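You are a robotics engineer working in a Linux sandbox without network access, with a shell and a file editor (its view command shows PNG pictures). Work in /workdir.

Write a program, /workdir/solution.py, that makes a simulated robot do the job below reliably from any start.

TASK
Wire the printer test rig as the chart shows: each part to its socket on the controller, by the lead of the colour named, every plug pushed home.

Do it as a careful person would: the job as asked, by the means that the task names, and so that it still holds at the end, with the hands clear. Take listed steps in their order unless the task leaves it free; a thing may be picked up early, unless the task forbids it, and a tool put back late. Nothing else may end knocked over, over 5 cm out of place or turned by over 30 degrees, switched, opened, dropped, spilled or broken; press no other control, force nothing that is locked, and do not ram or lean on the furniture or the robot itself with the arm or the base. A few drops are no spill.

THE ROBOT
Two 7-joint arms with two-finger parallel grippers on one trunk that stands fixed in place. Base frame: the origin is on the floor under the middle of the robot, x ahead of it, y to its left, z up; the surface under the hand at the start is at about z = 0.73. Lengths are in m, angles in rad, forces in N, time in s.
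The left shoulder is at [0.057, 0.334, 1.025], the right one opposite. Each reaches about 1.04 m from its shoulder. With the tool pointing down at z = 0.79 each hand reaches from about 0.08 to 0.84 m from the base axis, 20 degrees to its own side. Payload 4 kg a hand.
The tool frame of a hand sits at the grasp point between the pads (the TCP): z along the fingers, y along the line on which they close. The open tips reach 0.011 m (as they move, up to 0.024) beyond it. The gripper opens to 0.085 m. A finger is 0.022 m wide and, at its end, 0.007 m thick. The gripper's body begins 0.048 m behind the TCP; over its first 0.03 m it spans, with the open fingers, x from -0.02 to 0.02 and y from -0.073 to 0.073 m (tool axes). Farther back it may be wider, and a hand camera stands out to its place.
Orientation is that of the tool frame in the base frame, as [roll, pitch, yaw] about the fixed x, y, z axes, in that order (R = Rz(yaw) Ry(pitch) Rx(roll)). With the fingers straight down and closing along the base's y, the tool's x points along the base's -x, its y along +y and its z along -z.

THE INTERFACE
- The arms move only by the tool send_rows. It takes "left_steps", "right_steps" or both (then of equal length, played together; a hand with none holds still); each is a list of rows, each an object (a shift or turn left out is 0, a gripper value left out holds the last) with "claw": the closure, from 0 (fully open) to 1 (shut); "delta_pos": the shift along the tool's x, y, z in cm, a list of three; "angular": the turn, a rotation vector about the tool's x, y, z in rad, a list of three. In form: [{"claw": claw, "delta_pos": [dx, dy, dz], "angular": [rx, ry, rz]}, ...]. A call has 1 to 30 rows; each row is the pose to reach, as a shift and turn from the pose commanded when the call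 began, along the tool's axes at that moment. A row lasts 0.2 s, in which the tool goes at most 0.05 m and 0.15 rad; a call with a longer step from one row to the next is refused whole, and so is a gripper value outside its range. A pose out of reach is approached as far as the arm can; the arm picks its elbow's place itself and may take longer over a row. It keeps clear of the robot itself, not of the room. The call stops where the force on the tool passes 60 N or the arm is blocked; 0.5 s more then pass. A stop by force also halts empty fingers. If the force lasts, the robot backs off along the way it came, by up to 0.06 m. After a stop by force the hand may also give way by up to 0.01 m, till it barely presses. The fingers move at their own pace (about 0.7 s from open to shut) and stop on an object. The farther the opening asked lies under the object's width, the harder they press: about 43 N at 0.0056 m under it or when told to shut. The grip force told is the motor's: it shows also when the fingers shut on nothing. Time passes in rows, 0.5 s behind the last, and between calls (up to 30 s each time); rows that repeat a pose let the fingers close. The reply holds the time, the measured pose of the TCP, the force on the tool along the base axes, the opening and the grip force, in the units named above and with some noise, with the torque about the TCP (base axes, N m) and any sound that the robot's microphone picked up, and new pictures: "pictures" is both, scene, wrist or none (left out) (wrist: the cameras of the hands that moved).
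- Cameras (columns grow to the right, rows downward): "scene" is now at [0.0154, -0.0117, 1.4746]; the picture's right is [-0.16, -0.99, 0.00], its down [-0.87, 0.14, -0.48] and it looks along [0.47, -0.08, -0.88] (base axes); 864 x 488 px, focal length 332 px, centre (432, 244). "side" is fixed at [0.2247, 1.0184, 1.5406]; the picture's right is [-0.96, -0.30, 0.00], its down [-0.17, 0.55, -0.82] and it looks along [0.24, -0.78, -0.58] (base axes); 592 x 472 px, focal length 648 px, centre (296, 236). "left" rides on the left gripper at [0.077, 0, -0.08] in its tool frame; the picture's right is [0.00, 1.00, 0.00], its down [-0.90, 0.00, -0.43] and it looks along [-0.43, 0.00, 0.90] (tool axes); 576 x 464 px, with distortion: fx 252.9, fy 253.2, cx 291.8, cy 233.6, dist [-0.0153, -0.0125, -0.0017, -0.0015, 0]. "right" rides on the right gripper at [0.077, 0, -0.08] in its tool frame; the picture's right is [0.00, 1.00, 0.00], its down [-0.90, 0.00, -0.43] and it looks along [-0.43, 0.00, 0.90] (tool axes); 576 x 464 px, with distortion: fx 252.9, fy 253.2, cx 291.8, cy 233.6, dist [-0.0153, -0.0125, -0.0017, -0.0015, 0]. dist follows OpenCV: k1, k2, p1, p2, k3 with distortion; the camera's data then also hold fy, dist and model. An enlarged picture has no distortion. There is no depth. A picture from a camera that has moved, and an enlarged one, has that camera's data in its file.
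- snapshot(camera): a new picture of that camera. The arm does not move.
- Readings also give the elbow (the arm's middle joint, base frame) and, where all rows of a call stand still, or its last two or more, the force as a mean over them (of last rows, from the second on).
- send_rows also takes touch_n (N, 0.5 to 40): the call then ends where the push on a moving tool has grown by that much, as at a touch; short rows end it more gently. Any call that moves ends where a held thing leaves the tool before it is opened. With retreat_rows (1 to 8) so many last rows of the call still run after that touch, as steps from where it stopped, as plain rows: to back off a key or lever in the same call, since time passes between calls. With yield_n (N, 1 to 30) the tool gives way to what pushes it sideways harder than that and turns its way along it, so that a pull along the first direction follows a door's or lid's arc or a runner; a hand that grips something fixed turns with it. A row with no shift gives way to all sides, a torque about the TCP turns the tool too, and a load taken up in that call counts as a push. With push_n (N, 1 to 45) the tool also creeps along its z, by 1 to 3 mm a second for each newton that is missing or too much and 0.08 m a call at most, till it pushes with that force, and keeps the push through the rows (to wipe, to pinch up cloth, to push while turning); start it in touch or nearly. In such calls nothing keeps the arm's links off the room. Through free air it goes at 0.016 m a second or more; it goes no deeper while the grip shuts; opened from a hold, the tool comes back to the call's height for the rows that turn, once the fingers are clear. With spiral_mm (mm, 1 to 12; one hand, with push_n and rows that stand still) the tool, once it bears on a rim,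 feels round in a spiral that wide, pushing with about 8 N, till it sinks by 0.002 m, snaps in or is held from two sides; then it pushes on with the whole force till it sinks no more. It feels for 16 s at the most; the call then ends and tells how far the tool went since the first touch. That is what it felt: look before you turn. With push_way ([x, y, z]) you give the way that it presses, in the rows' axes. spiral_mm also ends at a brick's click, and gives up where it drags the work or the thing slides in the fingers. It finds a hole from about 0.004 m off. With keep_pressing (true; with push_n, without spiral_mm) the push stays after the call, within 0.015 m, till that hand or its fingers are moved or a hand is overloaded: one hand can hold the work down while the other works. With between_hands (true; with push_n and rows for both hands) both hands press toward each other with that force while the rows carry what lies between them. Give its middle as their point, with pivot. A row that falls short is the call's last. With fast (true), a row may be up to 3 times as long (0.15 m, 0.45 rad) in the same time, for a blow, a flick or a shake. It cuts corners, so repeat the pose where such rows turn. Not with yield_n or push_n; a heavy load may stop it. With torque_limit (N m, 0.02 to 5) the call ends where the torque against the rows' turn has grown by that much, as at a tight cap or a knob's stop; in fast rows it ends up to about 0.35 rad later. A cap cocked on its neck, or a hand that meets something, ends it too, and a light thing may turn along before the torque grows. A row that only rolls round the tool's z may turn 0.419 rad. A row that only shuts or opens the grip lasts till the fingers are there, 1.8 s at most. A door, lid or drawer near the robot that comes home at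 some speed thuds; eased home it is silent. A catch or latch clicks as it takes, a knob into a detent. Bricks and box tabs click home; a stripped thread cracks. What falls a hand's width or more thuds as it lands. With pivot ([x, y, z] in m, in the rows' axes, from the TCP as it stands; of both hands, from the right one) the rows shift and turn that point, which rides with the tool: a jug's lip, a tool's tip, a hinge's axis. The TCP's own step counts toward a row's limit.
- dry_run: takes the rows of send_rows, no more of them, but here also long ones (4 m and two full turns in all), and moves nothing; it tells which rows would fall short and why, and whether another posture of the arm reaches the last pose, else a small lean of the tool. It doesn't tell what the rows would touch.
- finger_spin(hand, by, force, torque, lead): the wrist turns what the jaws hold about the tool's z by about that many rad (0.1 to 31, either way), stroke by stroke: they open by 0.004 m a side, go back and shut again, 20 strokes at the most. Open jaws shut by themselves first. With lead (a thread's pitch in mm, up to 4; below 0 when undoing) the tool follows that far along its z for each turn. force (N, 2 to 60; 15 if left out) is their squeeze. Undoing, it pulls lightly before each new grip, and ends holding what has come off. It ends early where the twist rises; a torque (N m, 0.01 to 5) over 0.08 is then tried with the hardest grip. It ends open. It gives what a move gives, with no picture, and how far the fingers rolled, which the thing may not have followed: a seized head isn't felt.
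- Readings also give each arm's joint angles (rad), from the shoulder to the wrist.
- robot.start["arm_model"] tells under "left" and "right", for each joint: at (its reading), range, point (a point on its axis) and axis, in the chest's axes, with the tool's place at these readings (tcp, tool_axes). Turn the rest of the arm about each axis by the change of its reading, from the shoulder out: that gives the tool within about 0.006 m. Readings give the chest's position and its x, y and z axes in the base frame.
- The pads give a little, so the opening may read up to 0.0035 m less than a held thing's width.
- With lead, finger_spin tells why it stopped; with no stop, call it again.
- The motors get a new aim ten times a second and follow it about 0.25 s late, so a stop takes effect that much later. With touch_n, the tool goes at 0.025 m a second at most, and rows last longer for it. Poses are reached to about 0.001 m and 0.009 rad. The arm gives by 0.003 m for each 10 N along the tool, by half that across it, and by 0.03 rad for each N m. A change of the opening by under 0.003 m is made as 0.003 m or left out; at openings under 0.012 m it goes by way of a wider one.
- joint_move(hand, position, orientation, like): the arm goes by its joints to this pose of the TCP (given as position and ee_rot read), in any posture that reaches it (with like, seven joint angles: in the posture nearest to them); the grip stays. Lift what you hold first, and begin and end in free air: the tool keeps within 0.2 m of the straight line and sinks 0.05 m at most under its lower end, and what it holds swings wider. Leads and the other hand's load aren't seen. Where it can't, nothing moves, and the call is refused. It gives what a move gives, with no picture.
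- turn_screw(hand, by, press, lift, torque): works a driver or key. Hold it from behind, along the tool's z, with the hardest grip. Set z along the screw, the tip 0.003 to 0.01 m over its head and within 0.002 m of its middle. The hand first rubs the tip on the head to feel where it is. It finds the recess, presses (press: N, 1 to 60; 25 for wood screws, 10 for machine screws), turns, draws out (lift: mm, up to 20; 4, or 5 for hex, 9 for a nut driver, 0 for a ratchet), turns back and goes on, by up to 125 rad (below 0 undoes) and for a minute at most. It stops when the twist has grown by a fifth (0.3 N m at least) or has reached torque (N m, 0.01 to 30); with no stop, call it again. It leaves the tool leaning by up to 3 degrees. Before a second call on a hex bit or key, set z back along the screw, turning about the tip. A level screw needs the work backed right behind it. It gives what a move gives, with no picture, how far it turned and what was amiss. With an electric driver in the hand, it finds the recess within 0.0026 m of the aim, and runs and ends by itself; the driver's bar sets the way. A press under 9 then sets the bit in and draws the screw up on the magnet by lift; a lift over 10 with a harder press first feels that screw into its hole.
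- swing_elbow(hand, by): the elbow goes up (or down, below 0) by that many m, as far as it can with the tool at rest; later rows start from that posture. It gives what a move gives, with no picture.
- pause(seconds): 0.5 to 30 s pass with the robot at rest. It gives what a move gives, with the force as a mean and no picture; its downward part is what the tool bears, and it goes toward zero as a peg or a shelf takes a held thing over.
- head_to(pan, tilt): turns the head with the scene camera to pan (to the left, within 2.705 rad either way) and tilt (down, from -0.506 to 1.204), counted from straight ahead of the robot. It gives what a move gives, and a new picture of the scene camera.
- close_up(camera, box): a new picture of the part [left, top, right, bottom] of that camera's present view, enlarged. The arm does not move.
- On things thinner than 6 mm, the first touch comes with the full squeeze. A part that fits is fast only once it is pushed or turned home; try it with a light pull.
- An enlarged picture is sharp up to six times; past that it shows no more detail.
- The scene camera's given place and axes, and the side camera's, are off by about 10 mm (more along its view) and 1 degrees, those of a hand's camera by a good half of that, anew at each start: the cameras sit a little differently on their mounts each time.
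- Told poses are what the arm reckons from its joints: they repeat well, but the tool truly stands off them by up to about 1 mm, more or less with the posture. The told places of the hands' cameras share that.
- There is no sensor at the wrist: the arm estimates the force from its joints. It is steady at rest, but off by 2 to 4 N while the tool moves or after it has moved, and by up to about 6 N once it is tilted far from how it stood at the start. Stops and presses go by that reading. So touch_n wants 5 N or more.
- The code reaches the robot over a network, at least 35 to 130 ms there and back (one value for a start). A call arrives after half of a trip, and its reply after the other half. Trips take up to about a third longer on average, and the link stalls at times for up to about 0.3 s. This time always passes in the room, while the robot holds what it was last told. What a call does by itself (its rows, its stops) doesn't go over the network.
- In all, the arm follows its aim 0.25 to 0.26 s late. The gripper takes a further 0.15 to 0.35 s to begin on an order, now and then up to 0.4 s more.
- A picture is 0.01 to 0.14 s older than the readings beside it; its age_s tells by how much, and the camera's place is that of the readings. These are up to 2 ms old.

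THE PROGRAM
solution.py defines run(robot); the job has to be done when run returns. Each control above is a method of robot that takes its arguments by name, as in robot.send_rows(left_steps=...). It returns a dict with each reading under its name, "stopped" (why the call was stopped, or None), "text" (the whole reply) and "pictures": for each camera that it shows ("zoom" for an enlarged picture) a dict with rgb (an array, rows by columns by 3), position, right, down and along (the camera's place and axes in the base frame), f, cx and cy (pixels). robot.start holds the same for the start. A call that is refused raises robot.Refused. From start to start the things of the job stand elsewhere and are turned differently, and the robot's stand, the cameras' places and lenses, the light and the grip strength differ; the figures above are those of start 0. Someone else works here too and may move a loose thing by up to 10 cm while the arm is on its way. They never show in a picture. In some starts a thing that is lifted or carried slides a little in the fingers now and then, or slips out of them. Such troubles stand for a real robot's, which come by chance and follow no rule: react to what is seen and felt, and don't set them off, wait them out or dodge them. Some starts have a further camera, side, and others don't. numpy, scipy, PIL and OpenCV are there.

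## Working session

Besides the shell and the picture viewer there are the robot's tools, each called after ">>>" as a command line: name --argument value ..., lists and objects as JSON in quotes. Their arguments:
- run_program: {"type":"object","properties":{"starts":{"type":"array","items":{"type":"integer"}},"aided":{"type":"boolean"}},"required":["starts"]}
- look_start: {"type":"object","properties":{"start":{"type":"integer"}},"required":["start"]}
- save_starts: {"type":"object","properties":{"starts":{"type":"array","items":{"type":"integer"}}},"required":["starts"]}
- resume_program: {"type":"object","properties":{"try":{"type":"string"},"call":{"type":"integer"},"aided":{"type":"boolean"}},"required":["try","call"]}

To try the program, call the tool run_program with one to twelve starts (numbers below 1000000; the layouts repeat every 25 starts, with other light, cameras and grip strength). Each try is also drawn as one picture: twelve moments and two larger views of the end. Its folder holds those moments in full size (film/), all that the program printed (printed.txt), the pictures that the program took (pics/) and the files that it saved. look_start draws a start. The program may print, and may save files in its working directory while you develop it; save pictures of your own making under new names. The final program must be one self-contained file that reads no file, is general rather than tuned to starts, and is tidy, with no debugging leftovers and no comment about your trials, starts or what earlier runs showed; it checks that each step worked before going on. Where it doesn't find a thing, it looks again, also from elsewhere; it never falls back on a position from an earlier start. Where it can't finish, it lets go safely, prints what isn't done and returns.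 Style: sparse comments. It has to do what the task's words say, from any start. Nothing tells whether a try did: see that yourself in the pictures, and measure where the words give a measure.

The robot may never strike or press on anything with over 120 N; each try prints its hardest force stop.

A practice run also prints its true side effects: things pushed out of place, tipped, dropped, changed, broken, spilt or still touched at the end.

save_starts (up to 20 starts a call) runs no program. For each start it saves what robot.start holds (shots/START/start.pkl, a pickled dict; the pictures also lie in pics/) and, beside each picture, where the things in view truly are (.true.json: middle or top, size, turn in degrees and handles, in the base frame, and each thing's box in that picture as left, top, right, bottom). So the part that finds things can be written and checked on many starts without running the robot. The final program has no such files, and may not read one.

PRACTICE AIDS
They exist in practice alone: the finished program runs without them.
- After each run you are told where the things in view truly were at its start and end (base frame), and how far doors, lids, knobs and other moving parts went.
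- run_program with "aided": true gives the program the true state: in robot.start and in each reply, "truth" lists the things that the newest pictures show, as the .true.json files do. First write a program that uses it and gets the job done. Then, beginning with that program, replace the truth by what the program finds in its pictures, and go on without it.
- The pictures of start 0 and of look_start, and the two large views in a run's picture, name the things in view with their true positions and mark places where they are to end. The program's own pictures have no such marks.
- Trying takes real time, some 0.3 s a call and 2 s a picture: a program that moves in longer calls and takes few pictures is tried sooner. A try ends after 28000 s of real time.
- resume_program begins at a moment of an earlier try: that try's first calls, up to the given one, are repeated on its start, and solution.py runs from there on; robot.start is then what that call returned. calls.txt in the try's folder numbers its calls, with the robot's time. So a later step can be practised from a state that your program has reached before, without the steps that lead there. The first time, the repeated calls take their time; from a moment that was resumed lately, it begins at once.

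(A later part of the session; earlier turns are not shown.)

```bash
cd /workdir && cat src/p2_fit.py src/p3_rig.py
```

```text
# ---------------------------------------------------------------- outlines

def box_corners(xs, ys, zs):
    return np.array(list(itertools.product(xs, ys, zs)), float)


def outline(view, parts, count=90):
    """Samples along the silhouette of convex parts: point indices, blend between them, and outward normals."""
    flat = [view.project(p) for p in parts]
    hulls = [cv2.convexHull(f.astype(np.float32), returnPoints=False)[:, 0] for f in flat]
    total = sum(cv2.arcLength(f[h].astype(np.float32), True) for f, h in zip(flat, hulls))
    out, offset = [], 0
    for n, (f, hull) in enumerate(zip(flat, hulls)):
        edges = np.roll(f[hull], -1, 0) - f[hull]
        lengths = np.linalg.norm(edges, axis=1)
        ends = np.cumsum(lengths)
        at = np.arange(0, ends[-1], total / count)
        k = np.searchsorted(ends, at, side='right')
        blend = 1 - (ends[k] - at) / lengths[k]
        points = f[hull][k] + blend[:, None] * edges[k]
        normals = edges[k][:, ::-1] * [1, -1] / lengths[k, None]
        normals *= np.sign(np.sum(normals * (points - f.mean(0)), 1))[:, None]
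        free = np.ones(len(at), bool)
        for m, (g, other) in enumerate(zip(flat, hulls)):
            if m != n:
                shape = g[other].astype(np.float32)
                free &= [cv2.pointPolygonTest(shape, tuple(p), True) < -total / count / 2 for p in points.tolist()]
        out.append((offset + hull[k][free], offset + np.roll(hull, -1)[k][free], blend[free, None], normals[free]))
        offset += len(f)
    return [np.concatenate(column) for column in zip(*out)]


def fit_outline(sights, place, start, spread, searches, skip=None):
    """Fits place(x), a list of convex point clouds, to the edges of soft masks in (view, mask) pairs.

    Edges that face the picture direction `skip` are left out. Returns x and the share of the outline found.
    """
    start, spread = np.asarray(start, float), np.asarray(spread, float)
    x, share = start.copy(), 0.0
    for search in searches:
        parts = place(x)
        clouds = [np.vstack(parts)] + [np.vstack(place(x + d)) for d in np.diag(spread * 1e-3)]
        rows, gaps, weights = [], [], []
        for view, mask in sights:
            samples = outline(view, parts)
            a, b, blend, normals = samples if skip is None else [c[samples[3] @ skip < 0.7] for c in samples]
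            uv = [view.project(c[a] * (1 - blend) + c[b] * blend) for c in clouds]
            scale = view.f / ((clouds[0].mean(0) - view.position) @ view.axes[:, 2])
            offsets = np.linspace(-1, 1, 41) * max(search * scale, 4)
            line = (uv[0][:, None] + offsets[:, None] * normals[:, None]).astype(np.float32)
            profile = cv2.remap(mask, line[..., 0], line[..., 1], cv2.INTER_LINEAR, borderMode=cv2.BORDER_REPLICATE) - 0.5
            falls = (profile[:, :-1] > 0) & (profile[:, 1:] <= 0)
            cross = offsets[:-1] + (offsets[1] - offsets[0]) * profile[:, :-1] / np.maximum(profile[:, :-1] - profile[:, 1:], 1e-6)
            nearest = np.argmin(np.where(falls, np.abs(cross), np.inf), 1)
            gap = cross[np.arange(len(a)), nearest] / scale
            found = falls.any(1)
            rows.append(np.column_stack([np.sum((w - uv[0]) * normals, 1) for w in uv[1:]]) * 1e3 / scale)
            gaps.append(np.where(found, gap, 0))
            weights.append(found / (1 + (gap / (0.4 * search)) ** 2))
        rows, gaps, weights = np.vstack(rows), np.concatenate(gaps), np.concatenate(weights)
        share = float(np.mean(weights))
        scaled = rows.T * weights / search ** 2
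        x += spread * np.linalg.solve(scaled @ rows + np.eye(len(x)), scaled @ gaps - (x - start) / spread)
    return x, share


# ---------------------------------------------------------------- the rig
# Rig frame: x into the sockets from the plane of their faces, y to the left of that, z up from the table.

Socket = namedtuple('Socket', 'name y z round')

WIRING = {
    'blue': (Socket('fan', 0.315, 0.028, True), Socket('controller FAN', 0.1, 0.032, True)),
    'red': (Socket('X motor', 0.245, 0.032, False), Socket('controller X', 0.02, 0.032, False)),
    'green': (Socket('Y motor', 0.175, 0.032, False), Socket('controller Y', 0.06, 0.032, False)),
    'yellow': (Socket('controller Z', -0.06, 0.032, False), Socket('Z motor', -0.175, 0.032, False)),
    'purple': (Socket('controller FEED', -0.02, 0.032, False), Socket('feed motor', -0.245, 0.032, False)),
    'orange': (Socket('controller HEAT', -0.1, 0.032, True), Socket('heater', -0.315, 0.028, True)),
}
SOCKETS = [s for pair in WIRING.values() for s in pair]
CONTROLLER = box_corners((0, 0.077), (-0.126, 0.126), (0.012, 0.062))
HEATER_SOCK = np.array([0.02, -0.315, 0.093])


class Rig:
    def __init__(self, x, y, heading, z=TABLE):
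        self.origin, self.heading, self.axes = np.array([x, y, z]), heading, turned(heading)

    def world(self, points):
        return np.asarray(points) @ self.axes.T + self.origin

    def local(self, points):
        return (np.asarray(points) - self.origin) @ self.axes


def grid(xs, ys, zs):
    return np.stack(np.meshgrid(xs, ys, zs, indexing='ij'), -1).squeeze()


def balanced(view):
    """The picture with the colour cast of its commonest near-grey, the table, taken out."""
    image = cv2.GaussianBlur(view.rgb.astype(np.float32), (0, 0), 0.8)
    pixels = image[::6, ::6].reshape(-1, 3) + 1
    pixels = pixels[pixels[:, 1] > 0.4 * np.percentile(pixels[:, 1], 90)]
    tints, cast = np.log(pixels / pixels[:, 1:2]), np.zeros(3)
    for width in (0.25, 0.15, 0.1, 0.07):
        cast = np.average(tints, 0, np.exp(-np.sum((tints - cast) ** 2, 1) / (2 * width ** 2)) + 1e-12)
    return image / np.exp(cast).astype(np.float32)


def teal_mask(view):
    r, g, b = balanced(view).transpose(2, 0, 1)
    return np.clip((np.minimum(g, b) - r - 1.5 * np.maximum(b - 1.25 * g, 0)) / (g + 25) / 0.34, 0, 1)


def fit_controller(view, rig, height_spread):
    place = lambda x: [Rig(*x).world(CONTROLLER)]
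    x, share = fit_outline([(view, teal_mask(view))], place, [*rig.origin[:2], rig.heading, TABLE],
                           [0.05, 0.05, 0.2, height_spread], [0.02, 0.015, 0.01, 0.006, 0.004], skip=(0, 1))
    return Rig(*x), share


def spot_rig(view):
    """The rig as the scene camera shows it: the teal controller, with the heater's red sock at its right."""
    cell = 0.002
    plane = grid(np.arange(0.2, 1.05, cell), np.arange(-0.7, 0.7, cell), [TABLE + 0.062])
    teal = (view.sample(plane, teal_mask(view)) > 0.5).astype(np.uint8)
    teal = cv2.morphologyEx(teal, cv2.MORPH_CLOSE, np.ones((5, 5)))
    teal = cv2.morphologyEx(teal, cv2.MORPH_OPEN, np.ones((15, 15)))
    r, g, b = balanced(view).transpose(2, 0, 1)
    red = (r > 1.4 * np.maximum(g, b) + 10).astype(np.float32)
    best, best_score = None, 0.6
    for contour in cv2.findContours(teal, cv2.RETR_EXTERNAL, cv2.CHAIN_APPROX_SIMPLE)[0]:
        corners = cv2.boxPoints(cv2.minAreaRect(contour))[:, ::-1] * cell + plane[0, 0, :2]
        short, long = sorted((corners[1] - corners[0], corners[2] - corners[1]), key=np.linalg.norm)
        if not 0.21 < np.linalg.norm(long) < 0.32:
            continue
        away = short / np.linalg.norm(short) * np.sign(short @ (corners.mean(0) - view.position[:2]))
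        top = corners.mean(0) + away * (np.linalg.norm(short) - 0.077) / 2
        for inward in (away, -away):
            rig = Rig(*(top - inward * 0.0385), np.arctan2(inward[1], inward[0]))
            rig, share = fit_controller(view, rig, 0.001)
            around = np.arange(-0.02, 0.02, cell)
            sock = view.sample(rig.world(HEATER_SOCK + grid(around, around, [0])), red).mean()
            if share + min(3 * sock, 0.6) > best_score:
                best, best_score = rig, share + min(3 * sock, 0.6)
    return best


def socket_scores(view, rig, socket, reach, cell=0.00025):
    """How much the face looks like this socket, at offsets (y, z) up to `reach` from where it should be."""
    y, z = np.meshgrid(*(np.arange(-round(h / cell), round(h / cell) + 1) * cell for h in (0.0095, 0.0075)), indexing='ij')
    if socket.round:
        from_hole = np.hypot(y, z) - 0.003
    else:
        from_hole = np.maximum(np.abs(y) - 0.00625, np.abs(z) - 0.0045)
    around = 0.45 if abs(socket.y) < 0.126 else 0.1 if socket.round else 1.1
    template = np.interp(from_hole, np.array([-0.3, 0.3, 0.6, 1.2]) * 1e-3, [0, 1, 1, around]).astype(np.float32)
    extra = round(reach / cell)
    ys, zs = (np.arange(-(n // 2) - extra, n // 2 + extra + 1) * cell for n in template.shape)
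    points = rig.world(grid([0], socket.y + ys, socket.z + zs))
    patch = view.sample(points)[..., 1].astype(np.float32)
    scores = cv2.matchTemplate(patch, template, cv2.TM_CCOEFF_NORMED)
    outside = cv2.matchTemplate((~view.covers(points)).astype(np.float32), np.ones_like(template), cv2.TM_CCORR)
    return np.where(outside < 0.5, np.nan_to_num(scores), 0).astype(np.float32)


def find_socket(view, rig, socket, reach):
    """The point of the face plane, in the rig frame, at which the socket is seen; None if it is not."""
    scores = socket_scores(view, rig, socket, reach)
    peak = np.array(np.unravel_index(scores.argmax(), scores.shape))
    if scores.max() < 0.6 or peak.min() == 0 or peak.max() == len(scores) - 1:
        return None
    top = np.maximum(scores - scores.max() + 0.05, 0)
    offset = (np.array(ndimage.center_of_mass(top)) / (len(scores) - 1) * 2 - 1) * reach
    return np.array([0, socket.y + offset[0], socket.z + offset[1]])


def snap_to_sockets(view, rig):
    """The rig shifted so that its row of sockets best matches the picture."""
    reach, cell = 0.06, 0.0005
    steps = np.arange(-0.036, 0.0361, 0.001)
    shifts, eye, total = grid(steps, steps, [0]), rig.local(view.position), 0
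    for socket in SOCKETS:
        scores = cv2.dilate(np.maximum(socket_scores(view, rig, socket, reach, cell), 0) ** 2, np.ones((11, 11)))
        rays = shifts + [0, socket.y, socket.z] - eye
        at = ((eye - rays * eye[0] / rays[..., :1])[..., 1:] - [socket.y, socket.z] + reach) / cell
        total = total + ndimage.map_coordinates(cv2.GaussianBlur(scores, (0, 0), 3), np.moveaxis(at, -1, 0), order=1)
    return Rig(*rig.world(shifts.reshape(-1, 3)[total.argmax()])[:2], rig.heading)


def adjust(rig, arms, views):
    """Fits the rig's place and the mounts of the hand cameras to the sockets seen in (arm, view) pairs."""
    seen = []
    for arm, view in views:
        found = [(s, find_socket(view, rig, s, 0.008)) for s in SOCKETS]
        seen.append([([0, s.y, s.z], view.project(rig.world(p))) for s, p in found if p is not None])

    def misfit(x):
        mounts = dict(zip(arms, x[3:].reshape(-1, 6)))
        out = [x[3:] / np.tile([0.01] * 3 + [0.005] * 3, len(arms)) * 0.5, (x[:3] - start[:3]) / [0.05, 0.05, 0.1]]
        for (arm, view), pairs in zip(views, seen):
            view.remount(mounts[arm])
            for point, pixel in pairs:
                point = Rig(*x[:3]).world(point)
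                out.append((view.project(point) - pixel) / view.f * np.linalg.norm(point - view.position) / 0.0005)
        return np.concatenate(out)

    start = np.concatenate([rig.origin[:2], [rig.heading], *(arm.mount for arm in arms)])
    x = least_squares(misfit, start, loss='soft_l1', x_scale=0.01).x
    gaps = np.linalg.norm(misfit(x)[len(x):].reshape(-1, 2), axis=1) * 0.0005
    for arm, mount in zip(arms, x[3:].reshape(-1, 6)):
        arm.mount = mount
    return Rig(*x[:3]), gaps
```

```bash
cd /workdir && cat src/p4_plugs.py src/p5_bench.py
```

```text
# ---------------------------------------------------------------- the leads

HUES = {'red': 2, 'orange': 25, 'yellow': 52, 'green': 132, 'blue': 218, 'purple': 262}
HALF_BODY = np.array([0.013, 0.009, 0.007])
CABLE = 0.31
CELL = 0.001

Plug = namedtuple('Plug', 'colour position heading on_side score')


def plug_shape():
    """The rounded body and the cable's boot, as convex point clouds; x points to the tip."""
    ball = box_corners(*[(0, 1)] * 3)[1:]
    ball /= np.linalg.norm(ball, axis=1)[:, None]
    body = (box_corners(*[(-1, 1)] * 3)[:, None] * (HALF_BODY - 0.002 + 0.002 * ball)).reshape(-1, 3)
    ring = np.array([[0, np.cos(a), np.sin(a)] for a in np.arange(12) * np.pi / 6])
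    return body, np.vstack([0.0045 * ring - [0.013, 0, 0], 0.003 * ring - [0.021, 0, 0]])


BODY, BOOT = plug_shape()
TIP = box_corners((0.013, 0.026), (-0.006, 0.006), (-0.004, 0.004))
CABLE_STUB = box_corners((-0.033, -0.021), (-0.002, 0.002), (-0.003, 0.001))
FIXTURES = [box_corners((-0.023, 0.084), (-0.36, 0.36), (0, 0.012)), CONTROLLER,
            box_corners((0.005, 0.035), (-0.33, -0.3), (0.05, 0.11))] + [
    box_corners((0, 0.045), (y - 0.021, y + 0.021), (0.012, 0.062)) for y in (-0.315, -0.245, -0.175, 0.175, 0.245, 0.315)]


def plug_axes(heading, on_side=False, pitch=0.0):
    return Rotation.from_euler('ZYX', [heading, pitch, np.pi / 2 * on_side]).as_matrix()


def chroma(image):
    """Colourfulness as a complex number whose angle is the hue."""
    r, g, b = np.moveaxis(image, -1, 0)
    return (r - (g + b) / 2 + 0.866j * (g - b)) / (image.max(-1) + 0.15)


def restored(image):
    """Undoes the camera's roll-off of highlights, which washes out sunlit colours."""
    image = np.asarray(image, np.float32)
    return np.where(image > 200, 200 + 55 * np.arctanh(np.maximum(image - 200, 0) / 56.5), image).astype(np.float32)


def hue_gap(tint, colour):
    return np.abs(wrap(np.angle(tint) - np.radians(HUES[colour])))


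def seat(socket):
    return np.array([-HALF_BODY[0], socket.y, socket.z])


def tip_length(socket):
    return 0.01 if socket.round else 0.013


def large_pieces(mask):
    pieces = cv2.connectedComponents(cv2.morphologyEx(mask.astype(np.uint8), cv2.MORPH_OPEN, np.ones((2, 2))))[1]
    return np.where(np.bincount(pieces.ravel())[pieces] > 70, pieces, 0)


class TableMap:
    """The table in front of the rig as seen from above, a millimetre to a cell, with the cells of each lead."""

    def __init__(self, views, rig, xs, ys, seated=()):
        self.rig, self.eye = rig, rig.local(views[0].position)
        self.cells = grid(np.arange(*xs, CELL), np.arange(*ys, CELL), [HALF_BODY[2]])
        points = rig.world(self.cells)
        self.image = np.zeros(self.cells.shape, np.float32)
        self.seen = np.zeros(self.cells.shape[:2], bool)
        for view in views:
            inside = view.covers(points, 1)
            smooth = cv2.GaussianBlur(restored(view.rgb), (0, 0), max(0.5, CELL * view.f / self.eye[2] / 3))
            self.image[inside] = view.sample(points, smooth)[inside]
            self.seen |= inside
        fixtures = FIXTURES + [1.15 * BODY + seat(s) for s in seated]
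        self.seen &= ~cv2.dilate(self.silhouette(fixtures), np.ones((7, 7))).astype(bool)
        self.usual = np.median(self.image[self.seen], 0) if self.seen.any() else np.full(3, 128.0)
        self.table = self.table_colour(self.usual)
        self.tint = np.where(self.seen, chroma(self.image / self.table), 0)
        nearest = np.argmin([hue_gap(self.tint, c) for c in HUES], 0)
        strength = np.clip((np.abs(self.tint) - 0.1) / 0.1, 0, 1).astype(np.float32)
        self.masks = {c: strength * (nearest == n) for n, c in enumerate(HUES)}
        self.leads = {c: large_pieces(m > 0.5) > 0 for c, m in self.masks.items()}
        self.plugs = {c: self.find_plugs(c) for c in HUES}

    def table_colour(self, usual):
        plain = self.seen & (np.abs(chroma(self.image / usual)) < 0.17) & (self.image[..., 1] > 0.45 * usual[1])
        weight = cv2.erode(plain.astype(np.float32), np.ones((3, 3)))[..., None]
        total = cv2.blur(cv2.blur(np.dstack([self.image * weight, weight]), (31, 31)), (31, 31))
        return (total[..., :3] + 0.01 * usual) / (total[..., 3:] + 0.01)

    def index(self, points):
        return (np.asarray(points)[..., :2] - self.cells[0, 0, :2]) / CELL

    def shows(self, plug):
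        cell = self.index(plug.position).astype(int)
        return bool(cell.min() >= 25 and np.all(cell + 25 < self.seen.shape) and self.seen[tuple(cell)])

    def silhouette(self, parts, corner=(0, 0), shape=None):
        out = np.zeros(shape or self.seen.shape, np.uint8)
        for part in parts:
            rays = part - self.eye
            flat = self.eye + rays * (HALF_BODY[2] - self.eye[2]) / np.minimum(rays[:, 2:], -0.01)
            hull = cv2.convexHull(np.round((self.index(flat) - corner)[:, ::-1] * 8).astype(np.int32))
            cv2.fillConvexPoly(out, hull, 1, shift=3)
        return out

    def cover(self, plug, parts=(BODY, BOOT), **window):
        return self.silhouette([p @ turned(plug.heading).T + plug.position for p in parts], **window)

    def match_plug(self, colour, mask, cell):
        """The best placing of a plug's silhouette on the mask near the given cell."""
        half, slack = 45, 8
        padded = np.pad((mask - 0.5) * self.seen, half + slack).astype(np.float32)
        patch = padded[cell[0]:cell[0] + 2 * (half + slack) + 1, cell[1]:cell[1] + 2 * (half + slack) + 1]
        window, best = {'corner': cell - half, 'shape': (2 * half + 1,) * 2}, None
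        for heading in np.arange(-np.pi, np.pi, np.pi / 24):
            plug = Plug(colour, self.cells[tuple(cell)], heading, False, 0)
            body, whole, tip = (self.cover(plug, p, **window) for p in ([BODY], [BODY, BOOT, CABLE_STUB], [TIP]))
            rim = cv2.dilate(body, np.ones((9, 9))) & ~cv2.dilate(whole, np.ones((2, 2)))
            template = (whole + 1.5 * (whole - body)) * (1 - tip) - rim
            scores = cv2.matchTemplate(patch, template.astype(np.float32), cv2.TM_CCORR) * 2 / np.abs(template).sum()
            if best is None or scores.max() > best.score:
                shift = (np.array(np.unravel_index(scores.argmax(), scores.shape)) - slack) * CELL
                best = plug._replace(position=plug.position + [*shift, 0], score=float(scores.max()))
        return best

    def find_plugs(self, colour):
        """The loose plugs of a colour, in the rig frame, the clearest first."""
        mask, found = self.masks[colour].astype(np.float32), []
        for _ in range(5):
            bulk = cv2.GaussianBlur(mask, (0, 0), 5)
            if bulk.max() < 0.5:
                break
            cell = np.array(np.unravel_index(bulk.argmax(), bulk.shape))
            plug = self.match_plug(colour, mask, cell)
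            mask *= 1 - cv2.dilate(self.cover(plug), np.ones((5, 5)))
            if plug.score > 0.4:
                found.append(plug)
        return sorted(found, key=lambda p: -p.score)

    def inside(self, colour, points):
        """How deep a point lies inside the loop of a lead; below zero outside."""
        cells = np.argwhere(self.leads[colour]).astype(np.float32)
        return cv2.pointPolygonTest(cv2.convexHull(cells), self.index(points).tolist(), True) * CELL if len(cells) else -1.0

    def lies_on(self, upper, lower):
        pieces = large_pieces(self.leads[lower])
        near = sum(cv2.dilate((pieces == n).astype(np.uint8), np.ones((11, 11))) for n in np.unique(pieces)[1:])
        return np.sum((near > 1) & self.leads[upper]) >= 6

    def traps(self, upper, lower):
        """Whether one lead lies on another so that a plug of either is caught inside the other's loop."""
        caught = any(self.inside(a, p.position) > -0.01 for a, b in ((upper, lower), (lower, upper)) for p in self.plugs[b])
        return caught and self.lies_on(upper, lower)

    def foreign(self, colour):
        return np.any([m for c, m in self.leads.items() if c != colour], 0)

    def propped(self, plug):
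        """Whether the plug may be resting on the rig's board or on another lead."""
        rim = cv2.dilate(self.cover(plug, (BODY, BOOT, TIP)), np.ones((7, 7))) > 0
        return np.sum(rim & self.foreign(plug.colour)) > 12 or max((TIP @ turned(plug.heading).T + plug.position)[:, 0]) > -0.025

    def trace(self, plug, step=0.008):
        """Points along the cable, from this plug on for as long as it can be followed."""
        own = cv2.GaussianBlur(self.leads[plug.colour].astype(np.float32), (0, 0), 1.5)
        likely = own + 0.3 * (self.foreign(plug.colour) | ~self.seen)
        heading, lost = plug.heading + np.pi, 0
        rays = plug.position - 0.021 * direction(plug.heading) - self.eye
        points = [self.eye + rays * (HALF_BODY[2] - self.eye[2]) / rays[2]]
        read = lambda image, at: ndimage.map_coordinates(image, self.index(at).reshape(-1, 2).T, order=1).mean()
        while len(points) < CABLE / step and lost < 4:
            ahead = lambda bend: points[-1] + np.linspace(0.5, 2, 6)[:, None] * step * direction(heading + bend)
            heading += max(np.linspace(-0.7, 0.7, 15), key=lambda bend: read(likely, ahead(bend)) - 0.2 * bend ** 2)
            points.append(points[-1] + step * direction(heading))
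            lost = 0 if read(own, points[-1]) > 0.3 else lost + 1
        return np.array(points[:len(points) - lost])

    def room_beside(self, plug):
        """How far it is from the plug's axis to the next plug, and to the next cable: (left, right) for each."""
        others = [p for plugs in self.plugs.values() for p in plugs if np.linalg.norm(p.position - plug.position) > 0.012]
        solid = sum((self.cover(p, (BODY, BOOT, TIP)) for p in others), np.zeros(self.seen.shape)) > 0
        own = self.leads[plug.colour] & ~cv2.dilate(self.cover(plug), np.ones((11, 11))).astype(bool)
        along, across, _ = np.moveaxis((self.cells - plug.position) @ turned(plug.heading), -1, 0)
        beside = np.abs(along + 0.002) < 0.015
        return [np.array([np.min(side * across[cells & beside & (side * across > -0.002)], initial=0.06) for side in (1, -1)])
                for cells in (solid, self.foreign(plug.colour) | own)]


def lead_mask(view, table, centre, axes, colour):
    """A soft mask of the colour that the picture shows where the plug is expected; None if that is not its colour."""
    tint = chroma(cv2.GaussianBlur(restored(view.rgb), (0, 0), 1.0) / table)
    inside = np.zeros(tint.shape, np.uint8)
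    cv2.fillConvexPoly(inside, cv2.convexHull(view.project(0.8 * BODY @ axes.T + centre).astype(np.int32)), 1)
    own = tint[(inside > 0) & (hue_gap(tint, colour) < 0.4) & (np.abs(tint) > 0.1)]
    if len(own) < 0.3 * max(inside.sum(), 50):
        return None
    along = np.exp(-1j * np.angle(own.sum()))
    strength = lambda t: (t * along).real - 2 * np.maximum(np.abs((t * along).imag) - 0.02, 0)
    return np.clip(strength(tint) / max(np.percentile(strength(own), 30), 0.1), 0, 1).astype(np.float32)


def fit_plug(view, rig, table, plug, may_roll=True):
    """Refines a plug that lies on the table; its score becomes the share of its outline that was found."""
    mask = lead_mask(view, table, rig.world(plug.position), plug_axes(rig.heading + plug.heading), plug.colour)
    if mask is None:
        return plug._replace(score=0.0)
    fits = []
    for on_side in (False, True) if may_roll else (plug.on_side,):
        z = HALF_BODY[2 - on_side]
        place = lambda x: [rig.world(p @ plug_axes(x[2], on_side).T + [x[0], x[1], z]) for p in (BODY, BOOT)]
        x, share = fit_outline([(view, mask)], place, [*plug.position[:2], plug.heading], [0.01, 0.01, 0.4],
                               [0.008, 0.006, 0.004, 0.003, 0.002, 0.002, 0.002])
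        fits.append(Plug(plug.colour, np.array([x[0], x[1], z]), x[2], on_side, share))
    return max(fits, key=lambda p: p.score)



def gap_at(view, rig, table, socket, colour):
    """How far the plug in a socket stands out; None if no plug of this colour is seen in it."""
    middle = seat(socket) - [0.003, 0, 0]
    mask = lead_mask(view, table, rig.world(middle), plug_axes(rig.heading), colour)
    if mask is None:
        return None
    fits = []
    for on_side in (False, True) if socket.round else (False,):
        place = lambda x: [rig.world(p @ plug_axes(0, on_side).T + middle + [*x, 0]) for p in (BODY, BOOT)]
        fits.append(fit_outline([(view, mask)], place, [0, 0], [0.01, 0.003], [0.009, 0.007, 0.005, 0.004, 0.003, 0.002]))
    (back, aside), share = max(fits, key=lambda fit: fit[1])
    print(f'  gap {socket.name} {3 - back * 1000:.1f} {aside * 1000:.1f} {share:.2f}')
    return 0.003 - back if share > 0.5 and abs(aside) < 0.003 and back > -0.009 else None

# ---------------------------------------------------------------- looking round

class Bench:
    """Knows where the rig is, and takes the arms to and from the table in front of it."""

    def __init__(self, robot):
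        self.robot = robot
        self.arms = [Arm(robot, side) for side in ('left', 'right')]
        self.rig = self.rig_as_seen = self.scene = None
        self.seated = set()

    def waypoint(self, arm, pose):
        x, y, _ = self.rig.local(0.8 * pose.position + 0.2 * arm.home.position)
        return pose._replace(position=self.rig.world([min(x, -0.05), y, 0.19]))

    def route(self, arm, pose):
        at_home = np.linalg.norm(arm.position - arm.home.position) < 0.03
        return [self.waypoint(arm, pose), pose] if at_home else [pose]

    def park(self, arm):
        if np.linalg.norm(arm.position - arm.home.position) < 0.03:
            return
        level = arm.pose._replace(roll=0.0)
        lifted = level._replace(position=np.r_[arm.position[:2], max(arm.position[2], TABLE + 0.1)])
        arm.move(lifted, self.waypoint(arm, level), arm.home)
        if np.linalg.norm(arm.position - arm.home.position) > 0.02 or np.abs(arm.joints - PARK_JOINTS).max() > 0.5:
            arm.take_home_posture()

    def hover(self, point, heading, height, leans):
        """Brings the nearer hand over a point of the rig frame, looking along a heading. Returns its arm."""
        for lean, arm in itertools.product(leans, sorted(self.arms, key=lambda a: np.linalg.norm(a.shoulder - self.rig.world(point)))):
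            pose = arm.unwound(Pose(self.rig.world(point), self.rig.heading + heading, lean))
            above = withdrawn(pose, height)
            if np.linalg.norm(arm.wrist(pose)) < WRIST_REACH and arm.reaches(self.route(arm, above)):
                for other in self.arms:
                    if other is not arm:
                        self.park(other)
                level = np.r_[arm.position[:2], max(arm.position[2], TABLE + 0.12)]
                arm.go(arm.pose._replace(position=level), *self.route(arm, above), opening=0.05)
                return arm
        raise Trouble('no arm reaches a place on the table')

    def find_rig(self):
        for pan, tilt in ((0, 0.9), (0, 0.7), (0.5, 0.9), (-0.5, 0.9), (0, 1.1)):
            self.scene = View(self.robot.head_to(pan=pan, tilt=tilt)['pictures']['scene'])
            ahead = self.scene.cast(self.scene.centre, TABLE)
            rig = spot_rig(View(enlarged(self.robot, 'scene', self.scene, ahead + box_corners((-0.3, 0.35), (-0.6, 0.6), [0]))))
            if rig is not None:
                around = rig.world(1.5 * CONTROLLER)
                self.rig_as_seen, _ = fit_controller(View(enlarged(self.robot, 'scene', self.scene, around)), rig, 0.01)
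                self.rig = rig
                return
        raise Trouble('the rig was not found')

    def view_sockets(self, arm, point, swings, leans, whole=False):
        """A hand camera's picture of the sockets from the first of these hand attitudes that is in reach."""
        for swing, lean in itertools.product(swings, leans):
            pose = arm.unwound(Pose(self.rig.world(point), self.rig.heading + arm.sign * swing, lean))
            if arm.reaches(self.route(arm, pose)):
                arm.go(*self.route(arm, pose), opening=0.085)
                middle = self.rig.local(pose.position + 0.04 * direction(pose.heading))[1]
                half = 0.4 if whole else 0.11
                return [(arm, arm.look(self.rig.world(box_corners([0], (middle - half, middle + half), (0.01, 0.05)))))]
        return []

    def survey(self):
        """Measures the rig's place, and how the hand cameras sit, from pictures of the sockets."""
        views = []
        for arm in self.arms:
            side = np.sign(self.rig.local(arm.home.position)[1])
            first = self.view_sockets(arm, [-0.06, 0.1 * side, 0.14], [0, 0.3], [0.15, 0.3, 0, 0.45, -0.15], whole=True)
            if first and not views:
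                self.rig = snap_to_sockets(first[0][1], self.rig)
            views += first
            leans = [0, 0.15, 0.3, -0.15, 0.45]
            views += self.view_sockets(arm, [-0.05, 0.1 * side, 0.11], [0.7], leans)
            views += self.view_sockets(arm, [-0.05, 0.1 * side, 0.11], [-0.7, -0.35, -0.15], leans)
            views += self.view_sockets(arm, [-0.05, 0.18 * side, 0.085], [0, 0.3], [0.35, 0.2, 0, -0.15])
            views += self.view_sockets(arm, [-0.045, 0.27 * side, 0.09], [0, 0.3], leans)
            self.park(arm)
        for _ in range(3):
            self.rig, gaps = adjust(self.rig, self.arms, views)
            print(len(views), len(gaps), np.percentile(gaps * 1000, [50, 90, 100]).round(2), self.rig.origin.round(4), round(self.rig.heading, 4))
        if np.sum(gaps < 0.0015) < 12:
            raise Trouble('the sockets were not found')

    def overview(self):
        for arm in self.arms:
            self.park(arm)
        rig = self.rig_as_seen
        tiles = [View(enlarged(self.robot, 'scene', self.scene, rig.world(box_corners((-0.36, 0), ys, [0]))))
                 for ys in ((-0.56, 0.01), (-0.01, 0.56))]
        return TableMap(tiles, rig, (-0.38, 0), (-0.58, 0.58), self.seated)

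    def map_around(self, arm, point, half):
        """The table round a point of the rig frame, by the hand camera."""
        view = arm.look(self.rig.world(point + box_corners((-half, half), (-half, half), [0])))
        x, y, _ = point
        return view, TableMap([view], self.rig, (x - half, min(x + half, 0)), (y - half, y + half), self.seated)
```

```bash
cd /workdir && cat src/p6_hand.py
```

```text
# ---------------------------------------------------------------- handling plugs

Grip = namedtuple('Grip', 'arm heading lean reversed')
Hold = namedtuple('Hold', 'grip plug table offset partner')

SPAN = 0.25
CARRY_HEIGHT = 0.062
STAND_OFF = 0.04
FINGER_REACH = 0.0244
LOW_TIPS, HIGH_TIPS = 0.002, 0.0055
LEANS = (0.0, 0.1, -0.1, 0.2, -0.2, 0.3, -0.3, 0.4, -0.45, 0.5)
ROCKING = (0.05, 0.1, 0.15, 0.1, 0.05, 0.0, -0.05, -0.1, -0.05, 0.0)


def grasp_offset(lean, tips=LOW_TIPS):
    """From the middle of a plug lying flat to the TCP, in axes along the hand's heading."""
    height = tips + FINGER_REACH * np.cos(lean) + 0.011 * abs(np.sin(lean))
    back = 0.002 + (height - 0.009) * np.tan(lean) + 0.03 * np.clip(-lean, 0, 0.2)
    return np.array([-back, 0, height - HALF_BODY[2]])


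def leans_at(socket):
    """The leans with which the hand clears the parts above this socket."""
    least = 0.1 if socket.name == 'heater' else 0.0 if abs(socket.y) > 0.2 else -0.2
    return [lean for lean in LEANS if lean >= least]


def span(points, partner):
    """How far apart the cable's ends are with a plug at these points, facing the rig."""
    return np.linalg.norm((points - partner.position + 0.021 * (direction(partner.heading) - direction(0)))[..., :2], axis=-1)


def is_seated(plug):
    return plug.position[2] > 0.02


class Handler(Bench):
    """Moves one plug at a time, to a free spot or into its socket. Points and plugs are in the rig frame."""

    def hand_at(self, grip, point, offset, turn=0.0):
        """The hand's pose for a plug at `point`, turned by `turn` since it was gripped."""
        heading = grip.heading + turn
        return Pose(self.rig.world(point) + turned(heading) @ offset, heading, grip.lean)

    def turn_to_rig(self, grip):
        return wrap(self.rig.heading - grip.heading + np.pi * grip.reversed)

    def flight(self, grip, offset, plug, partner, goal):
        """The way to above the goal: high, so that the cable hangs clear, but not so as to tauten it or roll its other plug."""
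        poses, turn = [], self.turn_to_rig(grip)
        for share in np.linspace(0, 1, 6):
            point = plug.position + share * (np.asarray(goal) - plug.position)
            point[0] = min(point[0], -0.075) if share else point[0]
            apart = span(point, partner)
            height = min(np.sqrt(max(SPAN ** 2 - apart ** 2, 0)), 0.18 if is_seated(partner) else min(apart, 0.13))
            points = [[*point[:2], z] for z in np.linspace(max(height, CARRY_HEIGHT), CARRY_HEIGHT, 8)]
            points += [[x, point[1], CARRY_HEIGHT] for x in np.arange(point[0], -STAND_OFF, 0.01) if share]
            choices = [self.hand_at(grip, p, offset, share * turn) for p in points]
            poses.append(next((p for p in choices if np.linalg.norm(grip.arm.wrist(p)) < WRIST_REACH - 0.01), choices[-1]))
        return poses + [self.hand_at(grip, [min(goal[0], -STAND_OFF), goal[1], CARRY_HEIGHT], offset, turn)]

    def choose_grip(self, plug, partner, goal, socket):
        """The most upright grip with which one arm can take the plug and bring it to the goal, facing the rig."""
        options = []
        twists = (0, 0.2, -0.2, 0.38, -0.38) + (() if socket else (np.pi,))
        for arm, lean, twist in itertools.product(self.arms, leans_at(socket) if socket else LEANS, twists):
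            heading = arm.unwound(Pose(self.rig.world(plug.position), self.rig.heading + plug.heading + twist, lean)).heading
            grip, offset = Grip(arm, heading, lean, twist > 1), grasp_offset(lean)
            take = self.hand_at(grip, plug.position, offset)
            put = self.hand_at(grip, goal + [0.01 if socket else 0, 0, 0], offset, self.turn_to_rig(grip))
            stretch = max(np.linalg.norm(arm.wrist(p)) for p in (withdrawn(take, 0.085), take, raised(put, 0.03), put))
            cramp = max(abs(p.heading - arm.middle_heading(p)) for p in (take, put))
            if stretch < WRIST_REACH and cramp < np.pi:
                effort = max(lean, -1.5 * lean) + 1.5 * min(abs(twist), 0.6) + 8 * max(stretch - 0.68, 0) + max(cramp - 2.6, 0)
                options.append((effort + 0.1 * stretch, grip, take, put))
        for _, grip, take, put in sorted(options, key=lambda option: option[0])[:8]:
            way = self.flight(grip, grasp_offset(grip.lean), plug, partner, goal)
            if grip.arm.reaches(self.route(grip.arm, withdrawn(take, 0.085)) + [take, *way, put]):
                return grip
        return None

    def sight(self, grip, plug, partner):
        """Hovers over the plug and makes sure that it still lies where it was seen."""
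        arm = grip.arm
        hover = withdrawn(self.hand_at(grip, plug.position, grasp_offset(grip.lean)), 0.085)
        arm.go(*self.route(arm, hover), opening=0.085)
        view, near = self.map_around(arm, plug.position, 0.11)
        found = near.plugs[plug.colour]
        same = [p for p in found if np.linalg.norm(p.position - plug.position) < 0.02 and abs(wrap(p.heading - plug.heading)) < 0.6]
        if not same:
            raise Trouble(f'the {plug.colour} plug is not where it was seen')
        if not is_seated(partner) and near.shows(partner) and all(np.linalg.norm(p.position - partner.position) > 0.03 for p in found):
            raise Trouble(f'the {plug.colour} lead has moved')
        table = near.table[tuple(near.index(same[0].position).astype(int))]
        return fit_plug(view, self.rig, table, same[0]), table, near

    def view_plug(self, arm, point):
        return arm.look(self.rig.world(point + box_corners((-0.032, 0.032), (-0.03, 0.03), [0])))

    def pick(self, grip, plug, partner):
        arm = grip.arm
        twist = wrap(grip.heading - self.rig.heading - plug.heading)
        plug, table, near = self.sight(grip, plug, partner)
        grip = grip._replace(heading=grip.heading + wrap(self.rig.heading + plug.heading + twist - grip.heading))
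        arm.go(raised(self.hand_at(grip, plug.position, grasp_offset(grip.lean)), 0.04))
        plug = fit_plug(self.view_plug(arm, plug.position), self.rig, table, plug)
        to_plugs, to_cables = near.room_beside(plug)
        print(f'  pick {plug.colour} {plug.position[:2].round(3)} h {plug.heading:.2f} side {plug.on_side} score {plug.score:.2f} room {to_plugs.round(3)} {to_cables.round(3)} {arm.side} lean {grip.lean} twist {twist:.2f}')
        if plug.score < 0.5:
            raise Trouble(f'the {plug.colour} plug was not made out')
        width = 0.018 * abs(np.cos(twist)) + 0.026 * abs(np.sin(twist))
        opening = np.clip(2 * (min(to_plugs.min(), to_cables.min()) - 0.0095), width + 0.007, width + 0.013)
        tips = 0.009 if plug.on_side else HIGH_TIPS if to_cables.min() < opening / 2 + 0.008 else LOW_TIPS
        grip = grip._replace(heading=grip.heading + wrap(self.rig.heading + plug.heading + twist - grip.heading))
        take = self.hand_at(grip, plug.position, grasp_offset(grip.lean, tips))
        arm.go(raised(take, 0.022), opening=opening)
        arm.grip(opening)
        if arm.move(take, touch_n=6) and arm.position[2] > take.position[2] + 0.003:
            arm.move(raised(take, 0.04))
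            raise Trouble(f'the fingers met something beside the {plug.colour} plug')
        arm.grip(0.0)
        gripped = plug._replace(heading=wrap(arm.heading - self.rig.heading + np.pi * grip.reversed), on_side=arm.opening < 0.016)
        gripped = fit_plug(self.view_plug(arm, plug.position), self.rig, table, gripped, may_roll=False)
        offset = (arm.position - self.rig.world(gripped.position)) @ turned(arm.heading)
        print(f'  grip open {arm.opening} tips {tips} err {((arm.position - take.position) * 1000).round(1)} F {arm.force} offset {((offset - grasp_offset(grip.lean, tips)) * 1000).round(1)} score {gripped.score:.2f} dh {wrap(gripped.heading + self.rig.heading - arm.heading):.3f}')
        if not 0.011 < arm.opening < 0.0205 or gripped.score < 0.4:
            self.let_go(arm)
            raise Trouble(f'the {plug.colour} plug was not gripped')
        return Hold(grip, gripped, table, offset, partner)

    def let_go(self, arm):
        arm.grip(0.028)
        arm.move(raised(arm.pose, 0.05))

    def holding(self, hold, point):
        return self.hand_at(hold.grip, point, hold.offset, self.turn_to_rig(hold.grip))

    def check_hold(self, hold):
        if hold.grip.arm.opening < 0.011:
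            raise Trouble(f'the {hold.plug.colour} plug slipped out of the fingers')

    def carry(self, hold, goal):
        arm = hold.grip.arm
        reason = arm.move(*self.flight(hold.grip, hold.offset, hold.plug, hold.partner, goal), touch_n=10)
        print('  carried', reason, arm.force, arm.opening)
        self.check_hold(hold)
        if reason:
            self.put_back(hold)
            raise Trouble(f'the {hold.plug.colour} lead was held up on the way')

    def put_back(self, hold):
        arm = hold.grip.arm
        here = self.rig.local(arm.position)
        way = self.flight(hold.grip, hold.offset, hold.plug, hold.partner, here)[:-1]
        way = [p._replace(position=np.r_[p.position[:2], min(p.position[2], arm.position[2] + 0.06)]) for p in way[::-1]]
        arm.move(*way, step=0.02)
        self.set_down(arm, self.hand_at(hold.grip, hold.plug.position, hold.offset))

    def set_down(self, arm, pose):
        arm.move(raised(pose, 0.015), step=0.02)
        arm.move(raised(pose, 0.0007), touch_n=5)
        self.let_go(arm)

    def lay(self, hold, spot):
        self.carry(hold, spot)
        self.set_down(hold.grip.arm, self.holding(hold, [*spot[:2], hold.plug.position[2]]))

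    def line_up(self, hold, socket):
        """Holds the plug before its socket and measures both in one picture. Returns the hole and the hold as seen."""
        arm, stand = hold.grip.arm, np.array([-STAND_OFF, socket.y, socket.z])
        arm.move(self.holding(hold, stand), step=0.015)
        self.check_hold(hold)
        view = self.view_plug(arm, stand + [0.01, 0, 0])
        hole = np.array([0, socket.y, socket.z])
        seen = find_socket(view, self.rig, socket, 0.006)
        if seen is not None:
            hole = self.rig.local(view.cast(view.project(self.rig.world(seen)), TABLE + socket.z))
        middle = arm.position - turned(arm.heading) @ hold.offset
        mask = lead_mask(view, hold.table, middle, plug_axes(arm.heading), hold.plug.colour)
        if mask is not None:
            place = lambda x: [p @ plug_axes(arm.heading + x[4], hold.plug.on_side, x[3]).T + middle + turned(arm.heading) @ x[:3] for p in (BODY, BOOT)]
            x, share = fit_outline([(view, mask)], place, np.zeros(5), [0.004, 0.002, 0.0002, 0.01, 0.03], [0.006, 0.004, 0.003, 0.002, 0.002])
            print(f'  line up {socket.name} seen {seen is not None} hole {((hole - [0, socket.y, socket.z]) * 1000).round(1)} slid {(x * 1000).round(1)} share {share:.2f}')
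        return hole, hold

    def press(self, arm, tip, gap, length):
        """Pushes the held plug's tip, `gap` before its hole, in by short steps; eases side loads and rocks it if it sticks.

        Returns whether it snapped home, and how deep it went.
        """
        rest, axes, pivot = arm.force, arm.axes, arm.axes.T @ (tip - arm.position)
        nudge = lambda shift, pitch: arm.nudge(self.rig.axes @ shift, self.rig.axes[:, 1] * pitch, pivot)
        eased, aim, tilt, rocks, rounds, history, snapped = np.zeros(3), 0.0, 0.0, [], 0, [], False
        while True:
            moved = (arm.position + arm.axes @ pivot - tip) @ self.rig.axes
            force = (arm.force - rest) @ self.rig.axes
            depth, load = moved[0] - gap, -force[0]
            history.append((depth, load, aim))
            gone, grown, _ = np.subtract(history[-1], history[-3:][0])
            stuck = load > 40 or (load > 24 and grown < 1.5 and gone < 0.0015) or (load > 16 and depth < length - 0.0065)
            if gone > 0.002:
                rocks = []
            if snapped or (load > 13 and depth < 0.002) or (stuck and not rocks and rounds == 2) or len(history) > 60:
                break
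            if stuck and not rocks:
                rocks, rounds = [aim - np.copysign(1, moved[2]) * r for r in ROCKING], rounds + 1
            step = 0.0 if stuck else 0.002
            aim = rocks.pop(0) if rocks else aim
            pitch = Rotation.from_matrix(arm.axes @ axes.T).as_rotvec() @ self.rig.axes[:, 1]
            turn = np.clip(tilt + aim - pitch, aim - 0.07, aim + 0.03) - tilt
            ease = np.clip(eased + 0.0001 * (force - np.clip(force, -2, 2)) * [0, 1, 1], -0.003, 0.003) - eased
            snapped = 'snap' in nudge(ease + [step, 0, 0], turn)['text']
            eased, tilt = eased + ease, tilt + turn
        print('  press', snapped, ' '.join(f'{d * 1000:.1f}/{f:.0f}' + (f'/{a:.2f}' if a else '') for d, f, a in history[2:]), force.round(0), (moved * 1000).round(1), (eased * 1000).round(1), round(tilt, 3))
        for _ in range(4):
            if load > 3:
                nudge([-min(0.0004 * load, 0.012), 0, 0] - 0.5 * eased, aim - tilt)
                eased, tilt, load = 0.5 * eased, aim, (rest - arm.force) @ self.rig.axes[:, 0]
        return snapped, depth

    def insert(self, hold, socket):
        arm, gap, length = hold.grip.arm, 0.002, tip_length(socket)
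        self.carry(hold, seat(socket))
        hole, hold = self.line_up(hold, socket)
        for dy, dz in ((0, 0), (0, 3), (0, -3), (2.5, 0), (-2.5, 0), (0, 6), (0, -6)):
            tip = hole + [-gap, dy / 1000, dz / 1000]
            pose = self.holding(hold, tip - [HALF_BODY[0] + length, 0, 0])
            arm.move(pose, step=0.01)
            arm.move(pose)
            self.check_hold(hold)
            snapped, depth = self.press(arm, self.rig.world(tip) + arm.position - pose.position, gap, length)
            if snapped or depth > length - 0.006:
                self.seated.add(socket)
                self.let_go(arm)
                self.secure(arm, socket, hold.plug.colour, hold.table)
                return
            arm.move(arm.pose._replace(position=arm.position - direction(self.rig.heading) * (max(depth, 0) + 0.004)), step=0.005)
            if depth > 0.002:
                break
        arm.move(self.holding(hold, [-STAND_OFF, socket.y, CARRY_HEIGHT]), step=0.02)
        self.put_back(hold)
        raise Trouble(f'the {hold.plug.colour} plug did not go into the {socket.name} socket')

    def secure(self, arm, socket, colour, table):
        """Checks from above that the plug is home; if it stands out, takes it again and pushes."""
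        for lean in (0.3, 0.5, 0.1, None):
            gap = gap_at(self.view_plug(arm, seat(socket)), self.rig, table, socket, colour)
            if gap is None:
                self.seated.discard(socket)
                raise Trouble(f'the {colour} plug is not in the {socket.name} socket')
            if gap < 0.002:
                return
            if lean is None:
                break
            middle = seat(socket) - [gap, 0, 0]
            takes = [self.hand_at(Grip(arm, arm.heading, v, False), middle, grasp_offset(v), wrap(self.rig.heading - arm.heading))
                     for v in sorted(leans_at(socket), key=lambda v: abs(v - lean))]
            take = next((pose for pose in takes if arm.reaches([raised(pose, 0.04), pose])), None)
            if take is not None:
                arm.go(raised(take, 0.04), opening=0.028)
                if not arm.move(take, touch_n=8):
                    arm.grip(0.0)
                    tip = middle + [HALF_BODY[0] + tip_length(socket), 0, 0]
                    self.press(arm, self.rig.world(tip), -tip[0], tip_length(socket))
                self.let_go(arm)
        raise Trouble(f'the {colour} plug in the {socket.name} socket is not home')

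    def roll_flat(self, hold, spot, way):
        """Stands a plug that is held on its side on one edge, past its balance, and lets it fall flat. False if out of reach."""
        arm, middle = hold.grip.arm, np.array([*spot[:2], 0.0125])
        upright = self.holding(hold, middle)
        tilt = Rotation.from_rotvec(0.8 * way * direction(upright.heading))
        tilted = upright._replace(position=self.rig.world(middle) + tilt.apply(upright.position - self.rig.world(middle)), roll=0.8 * way)
        if not arm.reaches(self.flight(hold.grip, hold.offset, hold.plug, hold.partner, spot) + [raised(tilted, 0.04), tilted, withdrawn(tilted, 0.04)]):
            return False
        self.carry(hold, spot)
        arm.go(raised(tilted, 0.04), raised(tilted, 0.015), step=0.02)
        arm.move(tilted, touch_n=5)
        arm.grip(0.02)
        arm.move(withdrawn(arm.pose, 0.04), raised(withdrawn(arm.pose, 0.04), 0.04), step=0.01)
        return True

    def tug(self, point, heading, distance):
        """Pinches the cable that runs through a point along a heading and drags it that way over the table."""
        flip = np.pi * (direction(self.rig.heading + heading)[0] < 0)
        arm = self.hover([*point[:2], FINGER_REACH], heading + flip, 0.05, (0.0, 0.2, -0.2, 0.35, -0.35))
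        low = raised(withdrawn(arm.pose, -0.05), 0.001 + 0.011 * abs(np.sin(arm.pose.lean)) - FINGER_REACH * (1 - np.cos(arm.pose.lean)))
        arm.go(raised(low, 0.035), opening=0.022)
        arm.grip(0.022)
        arm.move(low, touch_n=5)
        arm.grip(0.0)
        held = 0.001 < arm.opening < 0.012
        print('  tug', point.round(3), round(heading, 2), distance, arm.opening, (arm.position - low.position).round(4))
        if held:
            lifted = raised(arm.pose, 0.004)
            arm.move(lifted, lifted._replace(position=lifted.position + distance * direction(self.rig.heading + heading)), touch_n=7)
        self.let_go(arm)
        if not held:
            raise Trouble('a cable was not gripped')
```

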